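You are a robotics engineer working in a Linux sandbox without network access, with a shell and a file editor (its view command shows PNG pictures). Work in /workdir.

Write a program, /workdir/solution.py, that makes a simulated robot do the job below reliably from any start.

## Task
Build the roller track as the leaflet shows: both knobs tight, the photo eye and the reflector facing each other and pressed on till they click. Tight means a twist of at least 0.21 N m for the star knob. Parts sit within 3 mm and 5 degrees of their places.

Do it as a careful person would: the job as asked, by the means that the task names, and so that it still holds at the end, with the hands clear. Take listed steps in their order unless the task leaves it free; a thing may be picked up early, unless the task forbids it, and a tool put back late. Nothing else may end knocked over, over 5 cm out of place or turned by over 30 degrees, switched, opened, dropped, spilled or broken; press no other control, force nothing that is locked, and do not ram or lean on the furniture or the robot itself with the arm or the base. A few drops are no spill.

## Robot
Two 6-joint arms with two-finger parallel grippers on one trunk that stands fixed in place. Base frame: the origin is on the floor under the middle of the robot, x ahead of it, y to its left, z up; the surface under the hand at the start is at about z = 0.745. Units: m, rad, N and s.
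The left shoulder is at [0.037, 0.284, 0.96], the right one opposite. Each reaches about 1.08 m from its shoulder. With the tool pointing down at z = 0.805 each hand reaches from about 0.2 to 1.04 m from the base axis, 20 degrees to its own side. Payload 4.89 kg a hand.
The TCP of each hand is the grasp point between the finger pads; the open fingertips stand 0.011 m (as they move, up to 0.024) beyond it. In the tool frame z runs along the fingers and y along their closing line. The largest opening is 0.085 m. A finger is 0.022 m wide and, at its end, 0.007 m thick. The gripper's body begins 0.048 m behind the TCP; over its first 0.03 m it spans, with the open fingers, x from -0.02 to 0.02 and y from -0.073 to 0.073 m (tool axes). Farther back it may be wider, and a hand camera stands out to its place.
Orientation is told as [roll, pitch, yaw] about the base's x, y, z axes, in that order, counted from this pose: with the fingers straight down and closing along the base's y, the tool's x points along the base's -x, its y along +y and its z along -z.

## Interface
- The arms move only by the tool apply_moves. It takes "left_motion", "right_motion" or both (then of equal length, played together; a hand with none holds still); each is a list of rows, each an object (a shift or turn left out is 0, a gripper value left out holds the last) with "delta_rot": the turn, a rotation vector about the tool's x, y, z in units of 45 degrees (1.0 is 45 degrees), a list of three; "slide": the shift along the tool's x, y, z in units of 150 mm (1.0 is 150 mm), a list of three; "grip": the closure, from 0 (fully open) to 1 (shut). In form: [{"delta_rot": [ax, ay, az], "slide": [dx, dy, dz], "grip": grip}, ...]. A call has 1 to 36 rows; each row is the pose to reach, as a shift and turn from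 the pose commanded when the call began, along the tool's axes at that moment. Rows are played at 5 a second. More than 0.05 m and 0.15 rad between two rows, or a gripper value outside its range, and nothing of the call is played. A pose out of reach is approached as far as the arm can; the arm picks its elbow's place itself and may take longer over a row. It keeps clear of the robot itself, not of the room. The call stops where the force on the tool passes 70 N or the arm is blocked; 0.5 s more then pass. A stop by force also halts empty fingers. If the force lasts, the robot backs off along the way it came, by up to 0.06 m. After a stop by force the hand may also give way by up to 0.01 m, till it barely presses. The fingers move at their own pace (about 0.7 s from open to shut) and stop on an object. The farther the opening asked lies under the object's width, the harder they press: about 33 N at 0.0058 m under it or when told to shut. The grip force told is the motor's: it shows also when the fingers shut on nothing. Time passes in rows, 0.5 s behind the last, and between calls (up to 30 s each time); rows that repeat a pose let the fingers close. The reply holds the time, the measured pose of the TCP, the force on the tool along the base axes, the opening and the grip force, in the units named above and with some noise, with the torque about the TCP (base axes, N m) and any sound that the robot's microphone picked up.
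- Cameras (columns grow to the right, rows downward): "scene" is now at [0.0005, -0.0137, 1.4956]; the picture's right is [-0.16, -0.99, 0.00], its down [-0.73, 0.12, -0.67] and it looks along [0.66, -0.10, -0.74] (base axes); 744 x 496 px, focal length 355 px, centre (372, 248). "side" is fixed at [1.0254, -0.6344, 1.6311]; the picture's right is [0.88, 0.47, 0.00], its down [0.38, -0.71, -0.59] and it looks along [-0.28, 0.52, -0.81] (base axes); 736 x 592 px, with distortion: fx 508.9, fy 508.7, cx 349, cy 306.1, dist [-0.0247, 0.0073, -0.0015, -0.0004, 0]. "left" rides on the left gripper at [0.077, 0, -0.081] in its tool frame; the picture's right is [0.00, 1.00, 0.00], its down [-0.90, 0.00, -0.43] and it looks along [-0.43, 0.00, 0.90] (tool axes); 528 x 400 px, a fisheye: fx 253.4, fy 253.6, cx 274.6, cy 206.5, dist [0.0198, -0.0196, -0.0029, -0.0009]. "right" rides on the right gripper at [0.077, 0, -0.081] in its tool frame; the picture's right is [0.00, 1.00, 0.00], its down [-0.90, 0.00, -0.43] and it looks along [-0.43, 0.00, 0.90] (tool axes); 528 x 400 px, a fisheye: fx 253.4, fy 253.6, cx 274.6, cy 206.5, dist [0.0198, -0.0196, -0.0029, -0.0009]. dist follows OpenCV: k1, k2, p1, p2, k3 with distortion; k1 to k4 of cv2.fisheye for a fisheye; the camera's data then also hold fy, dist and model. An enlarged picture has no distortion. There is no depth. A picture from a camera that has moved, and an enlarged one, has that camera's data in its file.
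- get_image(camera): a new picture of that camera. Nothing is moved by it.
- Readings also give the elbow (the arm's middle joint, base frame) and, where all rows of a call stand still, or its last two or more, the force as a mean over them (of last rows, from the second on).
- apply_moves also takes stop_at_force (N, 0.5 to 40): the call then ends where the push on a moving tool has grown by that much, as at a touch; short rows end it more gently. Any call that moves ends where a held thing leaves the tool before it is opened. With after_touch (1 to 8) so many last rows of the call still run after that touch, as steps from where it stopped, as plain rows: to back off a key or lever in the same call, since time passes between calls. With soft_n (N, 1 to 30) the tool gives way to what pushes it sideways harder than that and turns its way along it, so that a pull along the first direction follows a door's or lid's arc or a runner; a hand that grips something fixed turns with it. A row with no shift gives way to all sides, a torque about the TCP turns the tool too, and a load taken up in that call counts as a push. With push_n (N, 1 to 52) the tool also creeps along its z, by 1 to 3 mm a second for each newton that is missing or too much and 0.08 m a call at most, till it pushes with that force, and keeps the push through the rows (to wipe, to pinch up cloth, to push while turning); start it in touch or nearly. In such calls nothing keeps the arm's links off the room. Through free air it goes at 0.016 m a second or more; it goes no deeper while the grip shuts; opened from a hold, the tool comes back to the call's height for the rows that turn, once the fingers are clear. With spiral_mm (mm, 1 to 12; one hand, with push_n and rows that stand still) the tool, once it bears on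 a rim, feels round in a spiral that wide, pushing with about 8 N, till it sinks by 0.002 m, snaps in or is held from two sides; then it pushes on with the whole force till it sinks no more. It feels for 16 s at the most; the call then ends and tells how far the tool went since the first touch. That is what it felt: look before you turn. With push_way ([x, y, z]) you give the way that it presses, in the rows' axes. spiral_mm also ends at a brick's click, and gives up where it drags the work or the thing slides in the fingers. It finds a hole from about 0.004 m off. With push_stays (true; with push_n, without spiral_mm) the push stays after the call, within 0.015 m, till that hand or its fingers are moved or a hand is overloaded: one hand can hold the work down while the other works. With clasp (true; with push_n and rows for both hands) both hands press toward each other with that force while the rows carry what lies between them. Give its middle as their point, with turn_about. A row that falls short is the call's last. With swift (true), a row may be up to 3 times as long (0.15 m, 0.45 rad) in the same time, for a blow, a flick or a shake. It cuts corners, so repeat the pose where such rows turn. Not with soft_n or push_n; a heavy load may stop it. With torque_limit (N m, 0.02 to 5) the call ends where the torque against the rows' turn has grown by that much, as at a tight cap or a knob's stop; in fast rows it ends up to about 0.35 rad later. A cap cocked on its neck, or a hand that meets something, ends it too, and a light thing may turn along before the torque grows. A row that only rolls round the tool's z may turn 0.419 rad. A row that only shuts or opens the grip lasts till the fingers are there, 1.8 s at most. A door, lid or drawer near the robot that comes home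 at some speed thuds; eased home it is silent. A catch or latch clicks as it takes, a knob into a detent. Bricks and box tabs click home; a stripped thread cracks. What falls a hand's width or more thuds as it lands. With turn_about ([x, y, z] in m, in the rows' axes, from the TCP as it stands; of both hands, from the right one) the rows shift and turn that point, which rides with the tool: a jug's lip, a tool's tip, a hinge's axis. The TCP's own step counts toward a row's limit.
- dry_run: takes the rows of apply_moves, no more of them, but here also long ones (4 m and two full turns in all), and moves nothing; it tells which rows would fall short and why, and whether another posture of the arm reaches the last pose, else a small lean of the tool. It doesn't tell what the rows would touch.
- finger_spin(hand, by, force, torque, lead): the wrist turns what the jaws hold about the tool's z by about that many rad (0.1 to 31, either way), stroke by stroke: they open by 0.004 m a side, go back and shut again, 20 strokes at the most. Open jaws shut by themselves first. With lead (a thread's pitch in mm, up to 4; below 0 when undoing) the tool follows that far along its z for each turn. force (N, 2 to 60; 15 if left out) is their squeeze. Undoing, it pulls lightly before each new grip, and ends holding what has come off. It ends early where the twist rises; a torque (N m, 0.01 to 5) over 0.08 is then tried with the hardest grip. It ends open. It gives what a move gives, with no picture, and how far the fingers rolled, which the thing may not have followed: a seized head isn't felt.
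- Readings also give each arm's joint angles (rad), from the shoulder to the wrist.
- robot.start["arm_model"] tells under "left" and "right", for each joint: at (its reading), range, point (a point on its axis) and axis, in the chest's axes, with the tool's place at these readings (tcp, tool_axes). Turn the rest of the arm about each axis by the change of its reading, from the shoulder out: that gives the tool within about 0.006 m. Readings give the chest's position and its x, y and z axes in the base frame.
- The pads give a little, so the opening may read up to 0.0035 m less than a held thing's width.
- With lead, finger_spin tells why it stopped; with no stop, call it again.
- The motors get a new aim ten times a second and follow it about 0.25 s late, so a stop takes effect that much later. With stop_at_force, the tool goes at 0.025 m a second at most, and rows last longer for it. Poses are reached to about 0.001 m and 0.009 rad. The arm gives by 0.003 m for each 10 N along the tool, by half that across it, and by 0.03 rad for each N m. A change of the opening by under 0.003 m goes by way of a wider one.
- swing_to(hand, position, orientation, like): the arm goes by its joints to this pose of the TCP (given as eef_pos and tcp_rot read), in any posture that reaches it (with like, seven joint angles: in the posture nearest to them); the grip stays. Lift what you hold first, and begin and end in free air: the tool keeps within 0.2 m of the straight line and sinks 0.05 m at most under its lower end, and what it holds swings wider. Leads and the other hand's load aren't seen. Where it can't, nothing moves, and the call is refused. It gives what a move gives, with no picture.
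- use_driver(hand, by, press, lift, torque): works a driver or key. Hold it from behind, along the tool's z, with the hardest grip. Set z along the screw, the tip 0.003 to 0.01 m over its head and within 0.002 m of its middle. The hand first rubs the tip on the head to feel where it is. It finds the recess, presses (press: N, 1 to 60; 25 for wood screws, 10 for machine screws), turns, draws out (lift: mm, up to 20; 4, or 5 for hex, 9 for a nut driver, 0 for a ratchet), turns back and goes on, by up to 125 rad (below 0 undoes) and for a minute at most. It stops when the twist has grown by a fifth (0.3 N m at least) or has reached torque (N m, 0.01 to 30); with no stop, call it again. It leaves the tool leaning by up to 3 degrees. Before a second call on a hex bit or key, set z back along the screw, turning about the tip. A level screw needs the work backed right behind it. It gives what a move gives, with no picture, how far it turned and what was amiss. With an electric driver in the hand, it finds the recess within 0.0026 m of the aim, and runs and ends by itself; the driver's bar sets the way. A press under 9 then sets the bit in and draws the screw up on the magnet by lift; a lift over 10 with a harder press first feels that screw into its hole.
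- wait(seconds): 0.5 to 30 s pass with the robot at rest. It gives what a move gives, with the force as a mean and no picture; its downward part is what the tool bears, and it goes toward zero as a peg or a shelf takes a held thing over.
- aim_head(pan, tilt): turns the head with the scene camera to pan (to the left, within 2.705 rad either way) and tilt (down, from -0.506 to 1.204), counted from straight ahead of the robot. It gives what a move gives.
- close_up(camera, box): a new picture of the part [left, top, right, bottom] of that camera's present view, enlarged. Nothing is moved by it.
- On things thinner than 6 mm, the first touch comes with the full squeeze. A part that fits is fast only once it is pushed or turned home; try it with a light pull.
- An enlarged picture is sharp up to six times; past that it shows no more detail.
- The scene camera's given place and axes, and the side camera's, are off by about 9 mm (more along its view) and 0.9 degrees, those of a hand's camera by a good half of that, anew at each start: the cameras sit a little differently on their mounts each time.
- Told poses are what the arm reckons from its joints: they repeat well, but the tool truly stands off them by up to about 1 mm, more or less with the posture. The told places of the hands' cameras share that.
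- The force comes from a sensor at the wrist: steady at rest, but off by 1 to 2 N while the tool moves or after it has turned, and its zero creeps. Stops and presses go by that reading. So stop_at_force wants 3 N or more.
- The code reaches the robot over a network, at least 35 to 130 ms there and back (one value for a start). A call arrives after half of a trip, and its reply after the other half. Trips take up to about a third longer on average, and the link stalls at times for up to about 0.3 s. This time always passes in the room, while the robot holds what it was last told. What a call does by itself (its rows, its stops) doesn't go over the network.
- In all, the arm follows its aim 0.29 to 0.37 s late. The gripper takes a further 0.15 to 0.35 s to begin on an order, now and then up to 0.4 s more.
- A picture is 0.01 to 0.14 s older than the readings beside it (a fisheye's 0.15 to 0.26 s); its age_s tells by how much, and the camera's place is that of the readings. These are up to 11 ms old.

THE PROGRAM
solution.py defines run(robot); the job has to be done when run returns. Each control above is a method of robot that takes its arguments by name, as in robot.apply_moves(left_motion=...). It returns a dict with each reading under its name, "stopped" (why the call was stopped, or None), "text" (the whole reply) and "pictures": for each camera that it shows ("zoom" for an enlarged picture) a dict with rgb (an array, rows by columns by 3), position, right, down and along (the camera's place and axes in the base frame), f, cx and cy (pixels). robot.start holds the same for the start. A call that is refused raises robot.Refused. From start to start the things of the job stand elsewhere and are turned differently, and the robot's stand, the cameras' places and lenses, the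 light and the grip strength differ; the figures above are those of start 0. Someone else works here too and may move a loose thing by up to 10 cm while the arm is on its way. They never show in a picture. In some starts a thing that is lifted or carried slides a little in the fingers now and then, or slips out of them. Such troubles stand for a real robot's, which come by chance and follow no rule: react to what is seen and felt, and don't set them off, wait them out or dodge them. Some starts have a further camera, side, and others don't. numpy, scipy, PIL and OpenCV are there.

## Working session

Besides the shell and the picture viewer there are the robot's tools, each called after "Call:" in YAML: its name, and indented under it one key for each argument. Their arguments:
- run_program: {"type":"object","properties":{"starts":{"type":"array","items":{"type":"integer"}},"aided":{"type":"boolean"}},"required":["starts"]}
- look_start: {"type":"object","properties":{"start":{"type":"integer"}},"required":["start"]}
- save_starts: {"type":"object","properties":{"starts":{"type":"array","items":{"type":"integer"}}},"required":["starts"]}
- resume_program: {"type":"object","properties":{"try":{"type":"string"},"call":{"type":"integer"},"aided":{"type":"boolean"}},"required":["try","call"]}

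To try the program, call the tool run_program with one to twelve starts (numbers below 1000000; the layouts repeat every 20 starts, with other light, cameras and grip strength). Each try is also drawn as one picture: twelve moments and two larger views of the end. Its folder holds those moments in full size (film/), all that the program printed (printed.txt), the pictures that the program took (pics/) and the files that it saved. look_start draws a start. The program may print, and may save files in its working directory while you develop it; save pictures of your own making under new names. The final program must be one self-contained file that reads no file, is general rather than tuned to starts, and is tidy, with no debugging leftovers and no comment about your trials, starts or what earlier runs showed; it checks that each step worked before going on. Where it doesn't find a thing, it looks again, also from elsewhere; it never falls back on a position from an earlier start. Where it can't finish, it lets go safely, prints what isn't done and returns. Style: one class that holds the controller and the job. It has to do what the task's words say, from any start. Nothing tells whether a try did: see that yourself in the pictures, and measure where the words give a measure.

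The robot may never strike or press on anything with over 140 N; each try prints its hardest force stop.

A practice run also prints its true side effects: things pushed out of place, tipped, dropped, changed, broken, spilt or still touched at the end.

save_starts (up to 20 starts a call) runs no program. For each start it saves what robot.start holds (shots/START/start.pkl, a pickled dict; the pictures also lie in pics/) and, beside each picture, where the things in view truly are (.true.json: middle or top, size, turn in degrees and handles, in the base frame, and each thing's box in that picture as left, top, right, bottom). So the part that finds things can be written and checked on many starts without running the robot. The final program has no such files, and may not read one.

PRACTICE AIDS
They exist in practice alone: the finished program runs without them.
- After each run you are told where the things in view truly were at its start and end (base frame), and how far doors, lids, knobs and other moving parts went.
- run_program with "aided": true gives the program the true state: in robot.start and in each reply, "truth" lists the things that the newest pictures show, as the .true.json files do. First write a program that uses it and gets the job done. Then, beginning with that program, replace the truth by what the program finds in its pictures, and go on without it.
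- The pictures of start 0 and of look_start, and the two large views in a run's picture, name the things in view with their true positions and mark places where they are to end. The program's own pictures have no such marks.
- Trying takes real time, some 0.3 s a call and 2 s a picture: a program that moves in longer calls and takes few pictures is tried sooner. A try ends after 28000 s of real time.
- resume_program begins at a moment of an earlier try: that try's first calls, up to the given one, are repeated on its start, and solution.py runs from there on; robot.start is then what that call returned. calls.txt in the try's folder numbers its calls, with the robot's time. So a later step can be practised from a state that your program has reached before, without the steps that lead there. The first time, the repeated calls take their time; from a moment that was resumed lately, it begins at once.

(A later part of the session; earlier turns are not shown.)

```bash
cd /workdir; cat src/60_job.py
```

```text
    # ------------------------------------------------------------------ planning

    def make_steps(self):
        """What the leaflet shows, in its order: each part's kind and its place on the bed."""
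        sides, quarter = (-POST_Y, POST_Y), np.pi / 2
        parts = ([("frame", self.at(0, y, BED_TOP)) for y in sides]
                 + [("roller", self.at(x, 0, BED_TOP + 28, quarter)) for x in NOTCHES[:5]]
                 + [("stop", self.at(NOTCHES[5], 0, BED_TOP, quarter))]
                 + [("rail", self.at(0, y, FRAME_TOP)) for y in sides]
                 + [("knob", self.at(POST_X, y, RAIL_TOP)) for y in sides]
                 + [("eye", self.at(-POST_X, -POST_Y, RAIL_TOP, quarter)),
                    ("reflector", self.at(-POST_X, POST_Y, RAIL_TOP, -quarter))])
        return [Record(kind=kind, place=place, done=False) for kind, place in parts]

    def next_step(self, kind=None):
        return next((step for step in self.steps if not step.done and kind in (None, step.kind)), None)

    def grasp(self, width, shift=0, height=0, lean=0):
        """A tool pose from above, with the fingertips at a height and shifted toward the camera's side (mm)."""
        tips = self.at(-shift, 0, height) @ self.pose(turn=(0, lean, 0))
        return tips @ self.at(z=self.fingertip(width * MM) / MM) @ DOWN

    def grasps(self, kind, way, leans):
        """The tool's poses in a standing part's frame for one way of gripping it, and what each costs."""
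        (turn, width, middle), (ways, heights, shifts) = way, GRIPS[kind]
        options = list(product((0, 180), enumerate(heights), shifts, leans))
        poses = [self.at(middle, yaw=np.radians(turn + flip)) @ self.grasp(width, shift, height + 11 * abs(np.sin(lean)), lean)
                 for flip, (_, height), shift, lean in options]
        costs = [0.2 * rank + 0.012 * abs(shift - shifts[0]) + abs(lean) + 0.1 * (width - ways[0][1])
                 for _, (rank, _), shift, lean in options]
        return np.array(poses), np.array(costs)

    def hindrance(self, hand, tools, opening, obstacles, floor=TABLE + 1.5 * MM):
        """What it costs to bring a hand down to each pose: more if crowded or failed before, infinite out of reach."""
        points = self.carry(tools, self.hand_points(opening))
        fine = np.array([self.reaches(hand, tool) and self.reaches(hand, self.raised(tool, 0.09)) for tool in tools])
        fine &= points[..., 2].min(1) > floor
        costs, gaps = np.full(len(tools), np.inf), self.clearance(points[fine], obstacles)
        costs[fine] = np.where(gaps > 0, np.exp(-np.abs(gaps) / 0.003), 1 - gaps / 0.001)
        for failed, tool in self.failures:
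            costs += 0.6 * (failed == hand) * np.exp(-np.abs((tools - tool)[:, :3] / (0.3, 0.3, 0.3, 0.01)).max(axis=(1, 2)))
        return costs

    def plan(self, kind, things):
        """The best choice of part, hand, grasp and turn at its place; it leads onward unless the part must move first."""
        place, plans = self.next_step(kind).place, []
        for leans in LEANS:
            for way, hand in product(GRIPS[kind][0], SIDE):
                (grasps, costs), width = self.grasps(kind, way, leans), way[1] * MM
                turns, placing = [None], [np.full(len(grasps), RELAY_COST)]
                for turn in self.turns(kind) if kind != "knob" or leans == LEANS[0] else ():
                    tools = self.bed @ place @ turn @ grasps
                    facing = tools[:, :3, 0] @ self.bed[:3, 0] * (kind in BARS)
                    hindrance = self.hindrance(hand, tools, width + 4 * MM, self.obstacles(things))
                    placing.append(np.where(hindrance < 1, hindrance / 2, 2 * hindrance) - facing / 4)
                    turns.append(turn)
                for thing, (spare, extra) in product(things, SPARES):
                    tools, opening = self.level(thing.pose) @ grasps, width + spare * MM
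                    total = self.hindrance(hand, tools, opening, self.obstacles([thing])) + placing + costs + extra
                    turn, grasp = np.unravel_index(total.argmin(), total.shape)
                    plans.append(Record(thing=thing, hand=hand, grasp=grasps[grasp], width=width, opening=opening,
                                        up=np.array([0, 0, 1]), turn=turns[turn], onward=turn > 0,
                                        cost=total.min() + 0.1 * (hand != self.hand)))
            best = min(plans, key=lambda plan: plan.cost, default=None)
            if best and best.cost < 0.8:
                break
        return best if best and np.isfinite(best.cost) else None

    def plan_rescue(self, thing):
        """The best way to grip a stray, and which of its sides is up when it is set down; onward if that rights it."""
        shape, lie, plans = self.shapes[thing.kind], self.lie(thing.pose[2, :3]), []
        for quarter, hand, (spare, extra) in product(range(4), SIDE, SPARES):
            box = self.pose(shape.middle) @ lie @ self.at(yaw=quarter * np.pi / 2)
            length, width, height = np.ptp(self.carry(np.linalg.inv(box), shape.corners), axis=0) / MM
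            if width > 60:
                continue
            shifts = (0, -12, 12, -24, 24, -40, 40)[:1 + 2 * int(min(length / 45, 3))]
            ways = [(shift, lean, self.grasp(0, lean=lean)[2, :3]) for shift in shifts for lean in (0, -0.44, 0.44)]
            if length > 60:
                ways.append((shifts[-1], 0, np.array([0, SIDE[hand], 0])))
            else:
                ways += [(0, lean, self.grasp(0, lean=after)[2, :3]) for lean, after in (TIPPING, TIPPING[::-1])]
            options = [Record(thing=thing, hand=hand, width=width * MM, opening=(width + spare) * MM, shift=shift,
                              grasp=box @ self.grasp(width, shift, tips, lean), up=up, handed=bool(up[1]),
                              cost=extra + 0.012 * abs(shift) + 0.04 * (tips + 8))
                       for shift, lean, up in ways for tips in (-8, -4, 0, 4) + (12,) * int(height > 40)]
            tools = thing.pose @ np.array([option.grasp for option in options])
            costs = self.hindrance(hand, tools, (width + spare) * MM, self.obstacles([thing]))
            for option, tool, cost in zip(options, tools, costs):
                option.up = (option.grasp[:3, :3] @ option.up).round()
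                gain = self.askew(thing.kind, lie[:3, 2]) - self.askew(thing.kind, option.up)
                option.onward = gain > 1
                option.cost += cost + 0.3 * np.arccos(-tool[2, 2].clip(-1, 1)) - gain + 0.1 * (hand != self.hand)
                plans += [option] if np.isfinite(cost) and (option.onward or option.up @ lie[:3, 2] > 0.5) else []
        return min(plans, key=lambda plan: plan.cost, default=None)

    def free_spot(self):
        """A pose on the table to set the held part down in: clear of everything, and good to fetch it from."""
        kind, grasp, shape = self.held.kind, np.linalg.inv(self.held.pose), self.shapes[self.held.kind]
        lie, stray = self.lie(self.held.up).T, self.askew(kind, self.held.up) > 1
        height = TABLE - self.carry(lie, shape.corners)[:, 2].min()
        spots = np.array([self.pose((x, y, height), (0, 0, yaw)) for x, y, yaw in product(
            np.arange(0.3, 0.85, 0.03), np.arange(-0.48, 0.49, 0.03), np.arange(8) * np.pi / 4)]) @ lie
        points = self.carry(spots, shape.edges[::12, 0])
        room = self.clearance(points, self.obstacles(), 0.05) * self.on_table(points).all(1)
        ranks = np.hypot(spots[:, 0, 3] - 0.5, spots[:, 1, 3]) - 20 * room
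        spots = spots[np.argsort(ranks)[:np.clip(np.count_nonzero(room > 0.012), 1, 1500)]]
        spots = spots[self.hindrance(self.hand, spots @ grasp, self.held.width + 0.01, self.obstacles(), TABLE - 0.01) < 0.1]
        if not len(spots):
            raise RuntimeError("there is no free spot")
        for spot in spots[:60:5]:
            thing = Record(kind=kind, pose=spot)
            plan = self.plan_rescue(thing) if stray else self.plan(kind, [thing])
            if plan and plan.onward:
                return spot
        return spots[0]

    # ------------------------------------------------------------------ handling a part

    def approach(self, kind):
        """Goes over the best part of a kind and looks closely at it; returns the plan for it."""
        for _ in range(3):
            plan = self.plan(kind, [thing for thing in self.loose if thing.kind == kind])
            if not plan:
                raise RuntimeError(f"no {kind} is found within reach")
            thing, expected = plan.thing, plan.thing.pose
            self.use(plan.hand)
            self.attempt, self.trail = (plan.hand, self.level(expected) @ plan.grasp), expected[:2, 3]
            self.travel(self.attempt[1] @ self.at(z=-140 if kind in BARS else -80), plan.opening)
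            fit = self.identify([self.look(FAR_BOX if kind in BARS else CLOSE_BOX)], kind, expected, 9, self.obstacles([thing]))
            thing.sure = False
            if not fit or fit.edge < 0.45 or fit.colour < 0.3:
                raise RuntimeError(f"the {kind} is not where it was seen")
            thing.pose, thing.sure = fit.pose, True
            if self.apart(expected, fit.pose)[1] < 0.5:
                break
        return plan

    def take(self, plan, tool, near=False):
        """Comes down to a tool pose round a part, and shuts the fingers on it."""
        thing, self.attempt = plan.thing, (plan.hand, tool)
        self.use(plan.hand)
        if not near:
            self.travel(self.raised(tool, 0.08), plan.opening)
        self.move(self.raised(tool, 0.035))
        thing.sure = False
        if not self.feel(tool, 8, 4 * MM):
            raise RuntimeError("the fingers met something")
        self.grip(0)
        width = self.reading[self.hand + "_opening"]
        if abs(width - plan.width) > (6 if thing.stray else 3) * MM:
            raise RuntimeError(f"the {thing.kind} is not between the fingers")
        pose = np.linalg.inv(self.tool(self.hand)) @ thing.pose
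        pose[1, 3] = np.linalg.inv(plan.grasp)[1, 3]
        self.loose = [other for other in self.loose if other is not thing]
        self.holds[self.hand] = Record(kind=thing.kind, width=width, pose=pose, up=thing.pose[2, :3])

    def lift(self, height):
        """Draws the held part up by so many mm; lets go of it if it is caught."""
        goal = self.raised(self.aim[self.hand], height * MM)
        if not any(self.feel(goal, 10, 4 * MM) for _ in range(2)) and self.reading["stopped"]:
            self.release()
            raise RuntimeError("it is caught")

    def release(self):
        """Opens the fingers a little and draws the hand back."""
        self.holds[self.hand] = None
        self.grip(min(0.085, self.reading[self.hand + "_opening"] + 8 * MM))
        self.move(self.aim[self.hand] @ self.at(z=-70))

    def set_down(self):
        kind, spot = self.held.kind, self.free_spot()
        goal = spot @ np.linalg.inv(self.held.pose)
        self.travel(self.raised(goal, 0.045))
        if self.feel(self.raised(goal, 0.012), 8, 3 * MM):
            self.feel(self.raised(goal, -6 * MM), 4, 1.5 * MM)
        self.release()
        return Record(kind=kind, pose=spot, stray=False, sure=False)

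    def hand_over(self, shift):
        """Rolls the held part a quarter turn about its length, and takes it from above with the other hand."""
        giver, side, shape = self.hand, SIDE[self.hand], self.shapes[self.held.kind]
        self.travel(self.down(*MEETING, -side * (np.pi / 2 + MEETING_YAW)) @ self.pose(turn=(-side * np.pi / 2, 0, 0)))
        thing = Record(kind=self.held.kind, pose=self.tool(giver) @ self.held.pose, stray=True)
        width = np.ptp(self.carry(self.held.pose, shape.corners)[:, 2])
        tool = (self.pose(self.carry(thing.pose, shape.middle)[0], (0, 0, side * (np.pi / 2 - MEETING_YAW)))
                @ self.grasp(width / MM, shift, -3))
        taker = self.hand = next(hand for hand in SIDE if hand != giver)
        self.take(Record(thing=thing, hand=taker, grasp=np.linalg.inv(thing.pose) @ tool, width=width,
                         opening=min(0.085, width + 0.024)), tool)
        self.hand = giver
        self.release()
        self.move(self.aim[giver] @ self.at(z=-80))
        self.use(taker)

    def rescue(self, thing):
        """Takes a stray to a free spot on the table, a quarter turn nearer to standing if that can be done."""
        plan = self.plan_rescue(thing)
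        if not plan:
            raise RuntimeError(f"the {thing.kind} cannot be gripped where it lies")
        self.take(plan, thing.pose @ plan.grasp)
        self.lift(np.clip((TABLE - self.carry(thing.pose, self.shapes[thing.kind].corners)[:, 2].min()) / MM + 90, 20, 75))
        if plan.handed:
            self.hand_over(plan.shift)
        self.held.up = plan.up
        self.examine(thing.kind, self.carry(self.set_down().pose, self.shapes[thing.kind].middle)[0])

    # ------------------------------------------------------------------ fitting a part

    def look_at_held(self, view):
        """Finds how the held part sits in the fingers: as it was gripped, unless the picture shows that it slid."""
        kind, shape, guess = self.held.kind, self.shapes[self.held.kind], view.tool @ self.held.pose
        fit = self.fit([view], shape, guess, (2 if LOOKS[kind][1] > 60 else 0.7, 1.5, 10, 1, 10, 1), (), view.tool)
        kept = self.fit([view], shape, guess, (1.5, 1, 0.02, 0.02, 0.02, 0.8 if kind in BARS else 0.3), (), view.tool)
        if fit and kept and kind != "roller":
            slide = np.abs(self.carry(fit.pose - kept.pose, shape.corners)[:, 2]).max()
            fit = fit if slide > 3 * MM and fit.merit > kept.merit + 0.15 else kept
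        if not fit or fit.edge < 0.4:
            raise RuntimeError(f"the {kind} sits askew in the fingers")
        self.held.pose = np.linalg.inv(view.tool) @ fit.pose
        return fit.pose

    def look_at_bed(self, view, blockers):
        fit = self.fit([view], self.track(), self.resting(self.bed), (4, 4, 1, 0.2, 0.2, 1.5), blockers)
        if not fit or fit.edge < 0.3:
            raise RuntimeError("the bed is not where it was seen")
        self.bed = fit.pose

    def insert(self, place):
        """Lines the held part up with its place and lowers it; returns the mm that it stays above."""
        kind = self.held.kind
        vantage, entry, _ = SEATS[kind]
        over = self.at(y=-place[1, 3] / MM if kind in BARS else 0, z=vantage) @ place
        self.attempt = self.hand, self.bed @ place @ np.linalg.inv(self.held.pose)
        self.travel(self.bed @ over @ np.linalg.inv(self.held.pose))
        view = self.look(LONG_BOX if kind in BARS else NEAR_BOX)
        self.look_at_bed(view, [(self.shapes[kind].solids, self.look_at_held(view))])
        goal = self.bed @ place @ np.linalg.inv(self.held.pose)
        self.move(self.raised(goal, (entry + 8) * MM))
        self.feel(self.raised(goal, (entry + 2) * MM), 6, 2 * MM)
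        return self.lower(self.bed @ place)

    def lower(self, seat):
        """Lowers the held part gently to a pose, feeling for its way where it catches; returns the mm left."""
        bar, guided = self.held.kind in BARS, SEATS[self.held.kind][2]
        grasp, aim, caught = np.linalg.inv(self.held.pose), seat, np.inf
        while True:
            self.feel(self.raised(aim @ grasp, -3 * MM), 4 if bar else 5, (2 if bar else 1.5) * MM)
            left = (self.tool(self.hand) - aim @ grasp)[2, 3] / MM
            if left < caught - 3:
                seat, caught, tries = aim, left, 0
            if left < 3 or (left < guided and tries >= 3 * bar) or tries == len(NUDGES):
                return left
            x, y, yaw = NUDGES[tries]
            aim, tries = seat @ self.at(x, y, 0, yaw), tries + 1
            self.play([self.raised(aim @ grasp, (left + 1) * MM)] * 2)

    def tighten(self, left):
        """Runs the knob down its stud till the twist rises; tells whether it had come all the way by then."""
        self.holds[self.hand] = None
        for _ in range(5):
            self.reading = self.robot.finger_spin(hand=self.hand, by=25, force=15, torque=KNOB_TWIST, lead=KNOB_PITCH)
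            self.aim[self.hand] = self.tool(self.hand)
            left -= self.reading["fingers rolled"] / (2 * np.pi) * KNOB_PITCH
            if "twist" in (self.reading["stopped"] or ""):
                return left < 3.5
        return False

    def press_on(self, left):
        """Presses the held part down its post till it clicks, or till it is plain that it has clicked before."""
        seat = self.tool(self.hand)[2, 3] - left * MM
        goal = self.raised(self.aim[self.hand], -(left + 8) * MM)
        for force in (8, 12, 16, 20):
            if not self.clicks:
                self.feel(goal, force, MM)
        return self.clicks > 0 or (self.reading["stopped"] and self.tool(self.hand)[2, 3] < seat + 1.5 * MM)

    def sits(self, step, pose, height):
        """The pose of a step's place if a part stands right over it, by less than a height (mm); else None."""
        length, tall = LOOKS[step.kind][1] * (step.kind != "knob"), LOOKS[step.kind][3] * (step.kind != "roller")
        marks = np.array([(-length / 2, 0, 0), (length / 2, 0, 0), (0, 0, tall)]) * MM
        for turn in self.turns(step.kind):
            seat = self.bed @ step.place @ turn
            x, y, z = (self.carry(pose, marks) - self.carry(seat, marks)).T / MM
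            if np.hypot(x, y).max() < 4.5 and -6 < z.min() and z.max() < height:
                return seat
        return None

    def check(self, step):
        """Makes sure from above that a part sits in its place."""
        view, shape = self.look(FAR_BOX), self.shapes[step.kind]
        self.look_at_bed(view, [(shape.solids, self.bed @ step.place)])
        goal = self.bed @ step.place
        fit = self.fit([view], shape, goal, (4, 4, 5 if step.kind in BARS else 0.3, 1, 2, 3), self.obstacles(), goal)
        if not fit or fit.edge < 0.45 or self.sits(step, fit.pose, 6) is None:
            raise RuntimeError(f"the {step.kind} does not sit in its place")

    # ------------------------------------------------------------------ the job

    def fasten(self, step, left):
        """Finishes a part that the track guides, lets go of it and checks it."""
        fast = {"knob": self.tighten, "eye": self.press_on, "reflector": self.press_on}.get(step.kind, lambda left: True)(left)
        self.release()
        if not fast:
            raise RuntimeError(f"the {step.kind} does not get fast")
        self.check(step)
        step.done = True

    def resume(self, step, thing, seat):
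        """Grips a part again that stands over its place already, and takes it home from there."""
        if step.kind in BARS + ("roller", "stop") and self.sits(step, thing.pose, 2.5) is not None:
            self.loose, step.done = [other for other in self.loose if other is not thing], True
            return
        plan = self.plan(step.kind, [thing])
        if not plan:
            raise RuntimeError(f"the {step.kind} is out of reach")
        self.take(plan, self.level(thing.pose) @ plan.grasp)
        seat = self.level(thing.pose) if step.kind == "knob" else seat
        seat[:3, 3] = *thing.pose[:2, 3], (self.bed @ step.place)[2, 3]
        self.play([self.raised(seat @ np.linalg.inv(self.held.pose), thing.pose[2, 3] - seat[2, 3])] * 2)
        self.fasten(step, self.lower(seat))

    def build(self, step):
        """Takes one part to its place, or to a spot from where a hand can do that."""
        plan, (vantage, _, guided) = self.approach(step.kind), SEATS[step.kind]
        self.take(plan, self.level(plan.thing.pose) @ plan.grasp, near=True)
        self.lift(30)
        if not plan.onward:
            self.loose.append(self.set_down())
            return
        for _ in range(2):
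            left = self.insert(step.place @ plan.turn)
            if left < guided:
                return self.fasten(step, left)
            self.lift(vantage - left)
        raise RuntimeError(f"the {step.kind} does not go into its place")

    def advance(self, step):
        """Does the next thing toward a step; strays come first."""
        strays, self.clicks = [thing for thing in self.loose if thing.stray], 0
        for thing in strays:
            seat = self.sits(step, thing.pose, SEATS[step.kind][2] + 1)
            if thing.kind == step.kind and seat is not None:
                return self.resume(step, thing, seat)
        return self.rescue(strays[0]) if strays else self.build(step)

    def recover(self):
        """Frees the hands after a trouble."""
        if self.hand and not self.held:
            self.release()
        for hand in SIDE:
            if self.holds[hand]:
                self.use(hand)
                self.set_down()

    def run(self):
        troubles, stale = 0, True
        for _ in range(120):
            step = self.next_step()
            if not step or troubles > 7:
                break
            try:
                if stale:
                    self.recover()
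                    for hand in SIDE if not self.surveys else ():
                        self.use(hand)
                    self.survey()
                stale = False
                self.advance(step)
                troubles *= not step.done
            except (RuntimeError, self.robot.Refused) as trouble:
                print(f"{step.kind}: {trouble}")
                troubles, stale = troubles + 1, True
                self.failures += [self.attempt] if self.attempt else []
            self.attempt = None
        undone = [step.kind for step in self.steps if not step.done]
        try:
            if undone:
                print("Not done:", ", ".join(undone))
                self.recover()
            self.park()
        except (RuntimeError, self.robot.Refused) as trouble:
            print(f"The hands are not put away: {trouble}")


def run(robot):
    RollerTrack(robot).run()
```

```bash
cd /workdir; cat dev/off.py dev/trace.py dev/x_drop.py dev/build.py dev/ev.py dev/shots.py; cat /tmp/srv.py
```

```text
"""offline helpers"""
import sys,glob,pickle,time,os
sys.path.insert(0,'/workdir/dev')
import numpy as np, cv2
from mont import mont
np.set_printoptions(suppress=True,precision=2,linewidth=200)
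src=''.join(open(f).read() for f in sorted(glob.glob('/workdir/src/*.py')))
exec(compile(src,'/tmp/all.py','exec')); open('/tmp/all.py','w').write(src)
_shapes=None
def blank():
    global _shapes
    class R: start={h+k:v for h in SIDE for k,v in (('_eef_pos',[.5,.2*SIDE[h],1.1]),('_tcp_rot',[0,0,0]),('_opening',.085))}
    keep=RollerTrack.make_shapes
    if _shapes: RollerTrack.make_shapes=lambda s:_shapes
    t=RollerTrack(R); RollerTrack.make_shapes=keep; _shapes=t.shapes
    return t
def mk(t,l):
    t.reading=l[4]; v=t.make_view(l[1],l[3]['pictures']['zoom']); v.tag=l[0]; return v
def draw(t,v,fits,crop=None,size=400,fingers=False):
    im=v.tone.clip(0,255).astype(np.uint8)
    P=[t.project(v,t.carry(f.pose,q.points)) for f in fits if f for q in f.sights if q.view is v]
    lo,hi=np.zeros(2),v.size.astype(float)
    if crop and P:
        A=np.vstack(P); c=(A.min(0)+A.max(0))/2; r=(A.max(0)-A.min(0)).max()/2*crop; lo,hi=c-r,c+r
    k=size/(hi-lo).max(); im=cv2.warpAffine(im,np.array([[k,0,-lo[0]*k],[0,k,-lo[1]*k]]),(size,size),flags=cv2.INTER_CUBIC)
    for p in P:
        for u in (p-lo)*k: cv2.circle(im,(int(u[0]*16),int(u[1]*16)),8,(255,0,0),-1,cv2.LINE_AA,4)
    if fingers:
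        for s in v.fingers[:1]+v.fingers[3:]:
            h=cv2.convexHull(((t.project(v,t.carry(v.tool,s.corners))-lo)*k).clip(-5000,5000).astype(np.int32)); cv2.polylines(im,[h],True,(255,255,0),1)
    return im
KIND={'track bed':'bed','side frame':'frame','guide rail':'rail','conveyor roller':'roller','end stop':'stop','star knob':'knob','photo eye':'eye','reflector':'reflector','roller cradle':'cradle'}
def truepose(t,th):
    k=KIND[th['name']]; yaw=np.radians(th['yaw']); c=np.array(th['centre'])
    if k in('roller','stop','eye'): yaw+=np.pi/2
    if k=='reflector': yaw-=np.pi/2
    T=t.pose([c[0],c[1],c[2] if k=='roller' else TABLE],(0,0,yaw))
    if k=='eye': T=T@t.at(-2.5)
    if k=='reflector': T=T@t.at(-1.5)
    return T
from shots import load
class Replay:
    """views of a dev run, by call number"""
    def __init__(s,run):
        s.dir=glob.glob('/workdir/runs/'+run+'*')[0]; s.start,s.log,s.shots,s.pic=load(s.dir)
    def reading(s,c):
        for l in s.log[:c][::-1]:
            if isinstance(l[2],dict) and 'left_eef_pos' in l[2]: return l[2]
        return s.start
    def view(s,t,c):
        t.reading=s.reading(c); p=dict(s.log[c-1][2]['pictures']['zoom']); p['rgb']=cv2.imread(s.pic[c])[...,::-1]
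        return t.make_view(s.log[c-1][1]['camera'],p)
def f(v,n=1): return '(' + ' '.join('%.*f' % (n, x) for x in np.ravel(v)) + ')'
def p6(T): return f(T[:3, 3] * 1000) + f(np.degrees(Rotation.from_matrix(T[:3, :3]).as_rotvec()), 2)
def recal(t,hand,views):
    it=iter(views); t.hand=hand; t.look_from=lambda *a:next(it); t.calibrate(); del t.look_from
def old_state(p):
    """a controller from a problem of run 013"""
    t=blank(); t.mount=dict(p['mount']); t.table_tint=dict(p['tint']); t.bed=p['bed']; t.hand=p['hand']
    for st in t.steps[:len(p['built'])]: st.done=True
    t.loose=[Record(kind=x[0],pose=x[1],sure=True,stray=False) if isinstance(x,tuple) else Record(kind=x.kind,pose=x.pose,sure=True,stray=False) for x in p['loose']]
    return t
def state(R,i):
    """a controller from a snapshot of a dev run"""
    if not hasattr(R,'states'): R.states=pickle.load(open(R.dir+'/states.pkl','rb'))
    tag,call,blob,truth=R.states[i]; keep,a=pickle.loads(blob); t=blank(); t.__dict__.update(keep)
    if t.table is not None: t.table=np.unpackbits(t.table)[:t.grid[...,0].size].reshape(t.grid.shape[:2])>0
    t.reading=R.reading(call); return t,tag,call,a,truth


# ---------------------------------------------------------------- dev wrapper (not in the final file)
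import pickle as _pk, time as _tm, re as _re, traceback as _tb
_OUT = None
def _say(*a):
    print(*a, file=_OUT, flush=True)
def _f(v, n=1): return '(' + ' '.join('%.*f' % (n, x) for x in np.ravel(v)) + ')'
def _p6(T): return _f(T[:3, 3] * 1000) + _f(np.degrees(Rotation.from_matrix(T[:3, :3]).as_rotvec()), 2)
class _Proxy:
    def __init__(s, robot):
        s.r = robot; s.start = robot.start; s.Refused = robot.Refused; s.log = []; s.t = None; s.truth = robot.start.get('truth')
    def __getattr__(s, name):
        def call(**kw):
            try: r = getattr(s.r, name)(**kw)
            except s.Refused as e:
                s.log.append((name, kw, str(e))); _say('#%d REFUSED' % len(s.log), name, e); raise
            q = dict(r); q['pictures'] = {k: {a: b for a, b in p.items() if a != 'rgb'} for k, p in (r.get('pictures') or {}).items()}
            s.log.append((name, kw, q))
            if r.get('truth'): s.truth = r['truth']
            h = s.t.hand
            if h and h + '_eef_pos' in r:
                opts = {k: v for k, v in kw.items() if 'motion' not in k and k != 'hand'}
                extra = [l for l in r['text'].split('\n') if not _re.match(r'(left|right)[_ ]|chest|head|time_s', l)]
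                p = np.array(r[h + '_eef_pos']) * 1000 - (0, 0, 745)
                _say('  #%d' % len(s.log), h[0], '' if name == 'apply_moves' else name, opts or '', _f(p), 'F' + _f(r[h + '_force']), 'T' + _f(r[h + '_wrist_torque'], 2),
                     'o%.1f g%.0f' % (r[h + '_opening'] * 1000, r[h + '_grip_force']), ' | '.join(extra).replace("the force on the tool changed by as much as was asked; the commanded pose now lies on the row's line, as far along as the tool got", 'FORCE')[:400])
            return r
        return call
import copy as _cp
class _Dev(RollerTrack):
    shots = []
    states = []
    quiet = 0
    def snap(s, tag, *a):
        keep = {k: getattr(s, k) for k in ('mount', 'table_tint', 'steps', 'holds', 'hand', 'bed', 'room', 'clutter', 'loose', 'failures', 'aim', 'surveys', 'told_mount', 'foreign', 'trail')}
        keep['table'] = None if s.table is None else np.packbits(s.table)
        s.states.append((tag, len(s.robot.log), _pk.dumps((keep, a)), s.robot.truth))
    def find(s, *a, **k):
        s.quiet += 1
        try: return super().find(*a, **k)
        finally: s.quiet -= 1
    def recognise(s, views, kind, point):
        s.snap('recognise', kind, point); s.quiet += 1; c0 = _tm.process_time()
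        try: r = super().recognise(views, kind, point)
        finally: s.quiet -= 1
        _say('  recognised', kind, 'cpu %.0f' % (_tm.process_time() - c0), r and (_p6(r.pose), 'up', _f(r.pose[2, :3], 2), 'e%.2f c%.2f m%.2f n%d' % (r.edge, r.colour, r.merit, r.count)), s.true(kind, point))
        if r: s.overlay(kind, r)
        return r
    def true(s, kind, point):
        T = [x for x in s.robot.truth or () if kind in x['name'] and 'cradle' not in x['name']]
        if not T: return ''
        x = min(T, key=lambda x: np.linalg.norm(np.array(x['centre']) - point))
        return 'TRUE %s yaw %s tilt %s' % (_f(np.array(x['centre']) * 1000), x['yaw'], x.get('tilt'))
    def free_spot(s):
        s.snap('free_spot'); s.quiet += 1; c0 = _tm.process_time()
        try: r = super().free_spot()
        finally: s.quiet -= 1
        _say('  spot', _p6(r), 'cpu %.0f' % (_tm.process_time() - c0)); return r
    def plan(s, kind, *a):
        p = super().plan(kind, *a)
        if p and not s.quiet: _say('plan', kind, p.hand, _p6(p.thing.pose), _p6(p.grasp), 'o%.0f c%.2f' % (p.opening * 1000, p.cost), '' if p.onward else 'RELAY')
        return p
    def plan_rescue(s, thing):
        p = super().plan_rescue(thing)
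        if p and not s.quiet: _say('plan_rescue', thing.kind, p.hand, _p6(thing.pose @ p.grasp), 'w%.0f o%.0f c%.2f' % (p.width * 1000, p.opening * 1000, p.cost), 'up', p.up, 'handed' * p.handed, 'onward' * bool(p.onward))
        return p
    def make_view(s, *a):
        v = super().make_view(*a); v.call = len(s.robot.log); return v
    def overlay(s, name, r):
        for q in r.sights: s.shots.append((q.view.call, name, s.project(q.view, s.carry(r.pose, q.points)).astype(np.float32), r.edge, r.colour))
    def fit(s, views, shape, guess, spread, *a, **k):
        r = RollerTrack.fit(s, views, shape, guess, spread, *a, **k)
        name = ([n for n, v in s.shapes.items() if v is shape] + ['track'])[0]
        if s.quiet: return r
        if r is None: _say('    fit', name, None)
        else:
            _say('    fit', name, 'd' + _p6(np.linalg.inv(guess) @ r.pose), 'e%.2f c%.2f m%.2f n%d' % (r.edge, r.colour, r.merit, r.count))
            s.overlay(name, r)
        return r
def _traced(name):
    def method(s, *a, **k):
        _say('>', name, *[x if isinstance(x, (str, int, float)) else getattr(x, 'kind', '') for x in a], 't=%.0f' % s.reading['time_s'])
        if name in ('survey', 'check', 'advance', 'insert', 'rescue'): s.snap(name, *a)
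        try:
            r = getattr(super(_Dev, s), name)(*a, **k)
            if name == 'lower': _say('< LEFT', s.held.kind, '%.1f' % r)
            if name == 'survey':
                _say('< bed', _p6(s.bed), [_p6(np.linalg.inv(s.told_mount) @ s.mount[h]) for h in SIDE], 'clutter', len(s.clutter))
                for t in s.loose: _say('<   ', t.kind, _p6(t.pose), 'STRAY' * bool(t.stray))
            return r
        except Exception as e:
            _say('!', name, repr(e)); raise
    return method
for _n in ('survey', 'calibrate', 'approach', 'take', 'insert', 'lower', 'set_down', 'tighten', 'press_on', 'check', 'examine', 'rescue', 'resume', 'hand_over', 'search', 'recover', 'advance', 'audit', 'tap'):
    if hasattr(RollerTrack, _n): setattr(_Dev, _n, _traced(_n))
_MAIN = _Dev
#EXTRA#
def run(robot):
    global _OUT
    _OUT = open('dev.txt', 'w'); p = _Proxy(robot); t = _MAIN(p); p.t = t; t0 = _tm.time(); c0 = _tm.process_time()
    try: t.run()
    except Exception:
        _say(_tb.format_exc()); print('CRASH', _tb.format_exc()[-300:])
    _say('real %.0f s cpu %.0f s calls %d' % (_tm.time() - t0, _tm.process_time() - c0, len(p.log)))
    st = dict(robot.start); st['pictures'] = {}
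    _pk.dump((st, p.log, t.shots), open('log.pkl', 'wb')); _pk.dump(t.states, open('states.pkl', 'wb'))
import os as _os
class _Exp(_Dev):
    """practice only: lets chosen parts fall during a carry, to exercise the recovery"""
    PLAN = None
    def __init__(s, robot):
        super().__init__(robot)
        s.rng = np.random.default_rng(int(abs(robot.start['left_eef_pos'][0] * 1e4 + robot.start['right_eef_pos'][1] * 1e6 + robot.start['pictures']['scene']['position'][0] * 1e7)))
        s.drops = set(s.rng.choice(14, _DROPS, replace=False, p=np.array(_WEIGHTS) / sum(_WEIGHTS)).tolist()); s.armed = None
        _say('DROPS', s.drops)
    def insert(s, place):
        i = [k for k, st in enumerate(s.steps) if not st.done][0]
        if i in s.drops:
            s.drops.discard(i); s.armed = s.rng.choice(['carry', 'carry', 'over', 'low'], p=_WHERE)
        return super().insert(place)
    def play(s, way, opening=None, **o):
        if s.armed and s.held:
            kind = s.armed
            if kind == 'low' and 'stop_at_force' not in o: return super().play(way, opening, **o)
            s.armed = None
            n = len(way); k = {'carry': int(n * s.rng.uniform(0.3, 0.85)), 'over': n - 1, 'low': 0}[kind]
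            first = max(0, k - 28)
            if first: super().play(way[:first], opening)
            part = np.array(way[first:k + 4]); hand = s.hand
            rows = [{"slide": (st[:3, 3] / 0.15).tolist(), "delta_rot": (Rotation.from_matrix(st[:3, :3]).as_rotvec() / (np.pi / 4)).tolist()} for st in np.linalg.inv(s.aim[hand]) @ part]
            rows += [dict(rows[-1])] * 3
            for r in rows[max(0, k - first - 2):]: r['grip'] = float(np.clip(1 - (s.held.width + 0.012) / 0.085, 0, 1))
            _say('DROP', s.held.kind, kind, _p6(way[k]))
            s.reading = s.robot.apply_moves(**{hand + '_motion': rows}); s.aim[hand] = s.tool(hand)
            s.trail = way[k][:2, 3].copy(); s.holds[hand] = None
            raise RuntimeError('it slipped out of the fingers (practice)')
        return super().play(way, opening, **o)
_DROPS, _WEIGHTS, _WHERE = 4, [2, 2, .8, .8, .8, .8, .8, 3, 2, 2, 1.5, 1.5, 2, 2], [.25, .25, .35, .15]
_MAIN = _Exp
"""build.py final | dev [extra.py ...]"""
import sys,glob
src=''.join(open(f).read() for f in sorted(glob.glob('/workdir/src/*.py')))
if sys.argv[1]!='final':
    src+=open('/workdir/dev/trace.py').read().replace('#EXTRA#',''.join(open('/workdir/dev/'+f).read() for f in sys.argv[2:]))
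compile(src,'solution.py','exec'); open('/workdir/solution.py','w').write(src); print(len(src.split('\n')),'lines')
"""ev.py RUN [c0 c1] : events with the call number (or all lines between two calls)"""
import sys,glob,re
d=glob.glob('/workdir/runs/'+sys.argv[1]+'*')[0]; c=0; last=None
lo,hi=(int(sys.argv[2]),int(sys.argv[3])) if len(sys.argv)>3 else (0,1e9); full=len(sys.argv)>4
for l in open(d+'/dev.txt'):
    l=l.rstrip(); m=re.match(r'\s*#(\d+)',l)
    if m: c=int(m.group(1))
    if not lo<=c<=hi: continue
    if full: print(l.replace("'stop_at_force'","saf").replace('stopped in row','row')[:int(sys.argv[4])]); continue
    if re.match(r'! (advance|survey|recover)|DROP |plan_rescue|  recognised|> (resume|hand_over|search|tap)|  spot|.*RELAY|#\d+ REFUSED|.*passed its limit|.*blocked',l):
        print(c,re.sub(r'RuntimeError|\.0(?=[ )])','',l)[:210])
"""shots.py run_dir first_call last_call [names] -> /tmp/m.png of fit overlays"""
import sys,pickle,glob,cv2,numpy as np
sys.path.insert(0,'/workdir/dev'); from mont import mont
def load(run):
    st,log,shots=pickle.load(open(run+'/log.pkl','rb'))
    files=sorted(glob.glob(run+'/pics/*_zoom.png'),key=lambda f:int(f.split('/')[-1].split('_')[0]))
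    calls=[i+1 for i,l in enumerate(log) if l[0]=='close_up']
    return st,log,shots,dict(zip(calls,files))
if __name__=='__main__':
    run=glob.glob('/workdir/runs/'+sys.argv[1]+'*')[0]; st,log,shots,pic=load(run)
    want=[c for c in pic if any((int(a.split('-')[0])<=c<=int(a.split('-')[-1])) for a in sys.argv[2].split(','))]
    size=int(sys.argv[3]) if len(sys.argv)>3 else 528; ims=[]
    for c in want:
        im=cv2.resize(cv2.imread(pic[c])[...,::-1].copy(),(size,size),interpolation=cv2.INTER_CUBIC if size>528 else cv2.INTER_AREA); k=size/528
        for j,s in enumerate([s for s in shots if s[0]==c][:16]):
            if len(sys.argv)>4: break
            for u in (s[2]+.5)*k-.5: cv2.circle(im,(int(u[0]*16),int(u[1]*16)),10,[(255,0,0),(255,255,0),(255,0,255)][j%3],-1,cv2.LINE_AA,4)
        ims.append(im)
    mont(ims,min(len(ims),1600//size),'/tmp/m.png',labels=want)
exec(open('/workdir/dev/off.py').read())
INV={v:k for k,v in KIND.items()}
for d in sys.argv[1:]:
    R=Replay(d); P=pickle.load(open(R.dir+'/problems.pkl','rb')); calls=sorted(R.pic)
    S=[p for p in P if p['tag']=='survey']
    txt=open(R.dir+'/dev.txt').read().split('\n'); starts=[]
    import re
    for i,l in enumerate(txt):
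        if l.startswith('> survey'): starts.append(int(next(re.search(r'#(\d+)',x).group(1) for x in txt[i:] if x.startswith('  #'))))
    t=blank()
    for n,c0 in enumerate(starts):
        if n:
            prev=[p for p in P if p['call']<c0][-1]; tb=t.table; t=old_state(prev); t.clutter=[1]; t.table=tb
            nb=len([p for p in P if p['call']>=c0][0]['built']) if [p for p in P if p['call']>=c0] else len(prev['built'])
            for st in t.steps[:nb]: st.done=True
        it=iter([c for c in calls if c>=c0]); last=[0]
        def look_from(goal,box):
            last[0]=next(it); return R.view(t,last[0])
        t.look_from=look_from
        def use(h): t.hand=h
        t.use=use; t.hand=R.log[[c for c in calls if c>=c0][0]-1][1]['camera']
        ex=[]; t.examine=lambda k,p: ex.append((k,f(p*1000,0)))
        t0=time.time()
        try: t.survey()
        except RuntimeError as e: print(d,c0,'ERR',e); continue
        T={}
        for l in R.log[c0:last[0]]:
            for x in (l[2].get('truth') or []) if isinstance(l[2],dict) else []: T[(x['name'],tuple(np.round(x['centre'],2)))]=x
        T=list(T.values()); b=[x for x in T if x['name']=='track bed'][0]
        errs=[]
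        for th in t.loose:
            c=t.carry(th.pose,t.shapes[th.kind].middle)[0]; errs.append(min([np.hypot(*(x["centre"]-c)[:2]) for x in T if x["name"]==INV[th.kind]] or [print("no truth",th.kind,p6(th.pose)) or 0])*1000)
        print(d[-2:],c0,'bed',p6(np.linalg.inv(truepose(t,b))@t.bed),'loose',len(t.loose),'of',15-sum(s.done for s in t.steps),'max err %.1f'%max(errs),'clutter',len(t.clutter),'examine',ex,'%.0fs'%(time.time()-t0),flush=True)
```

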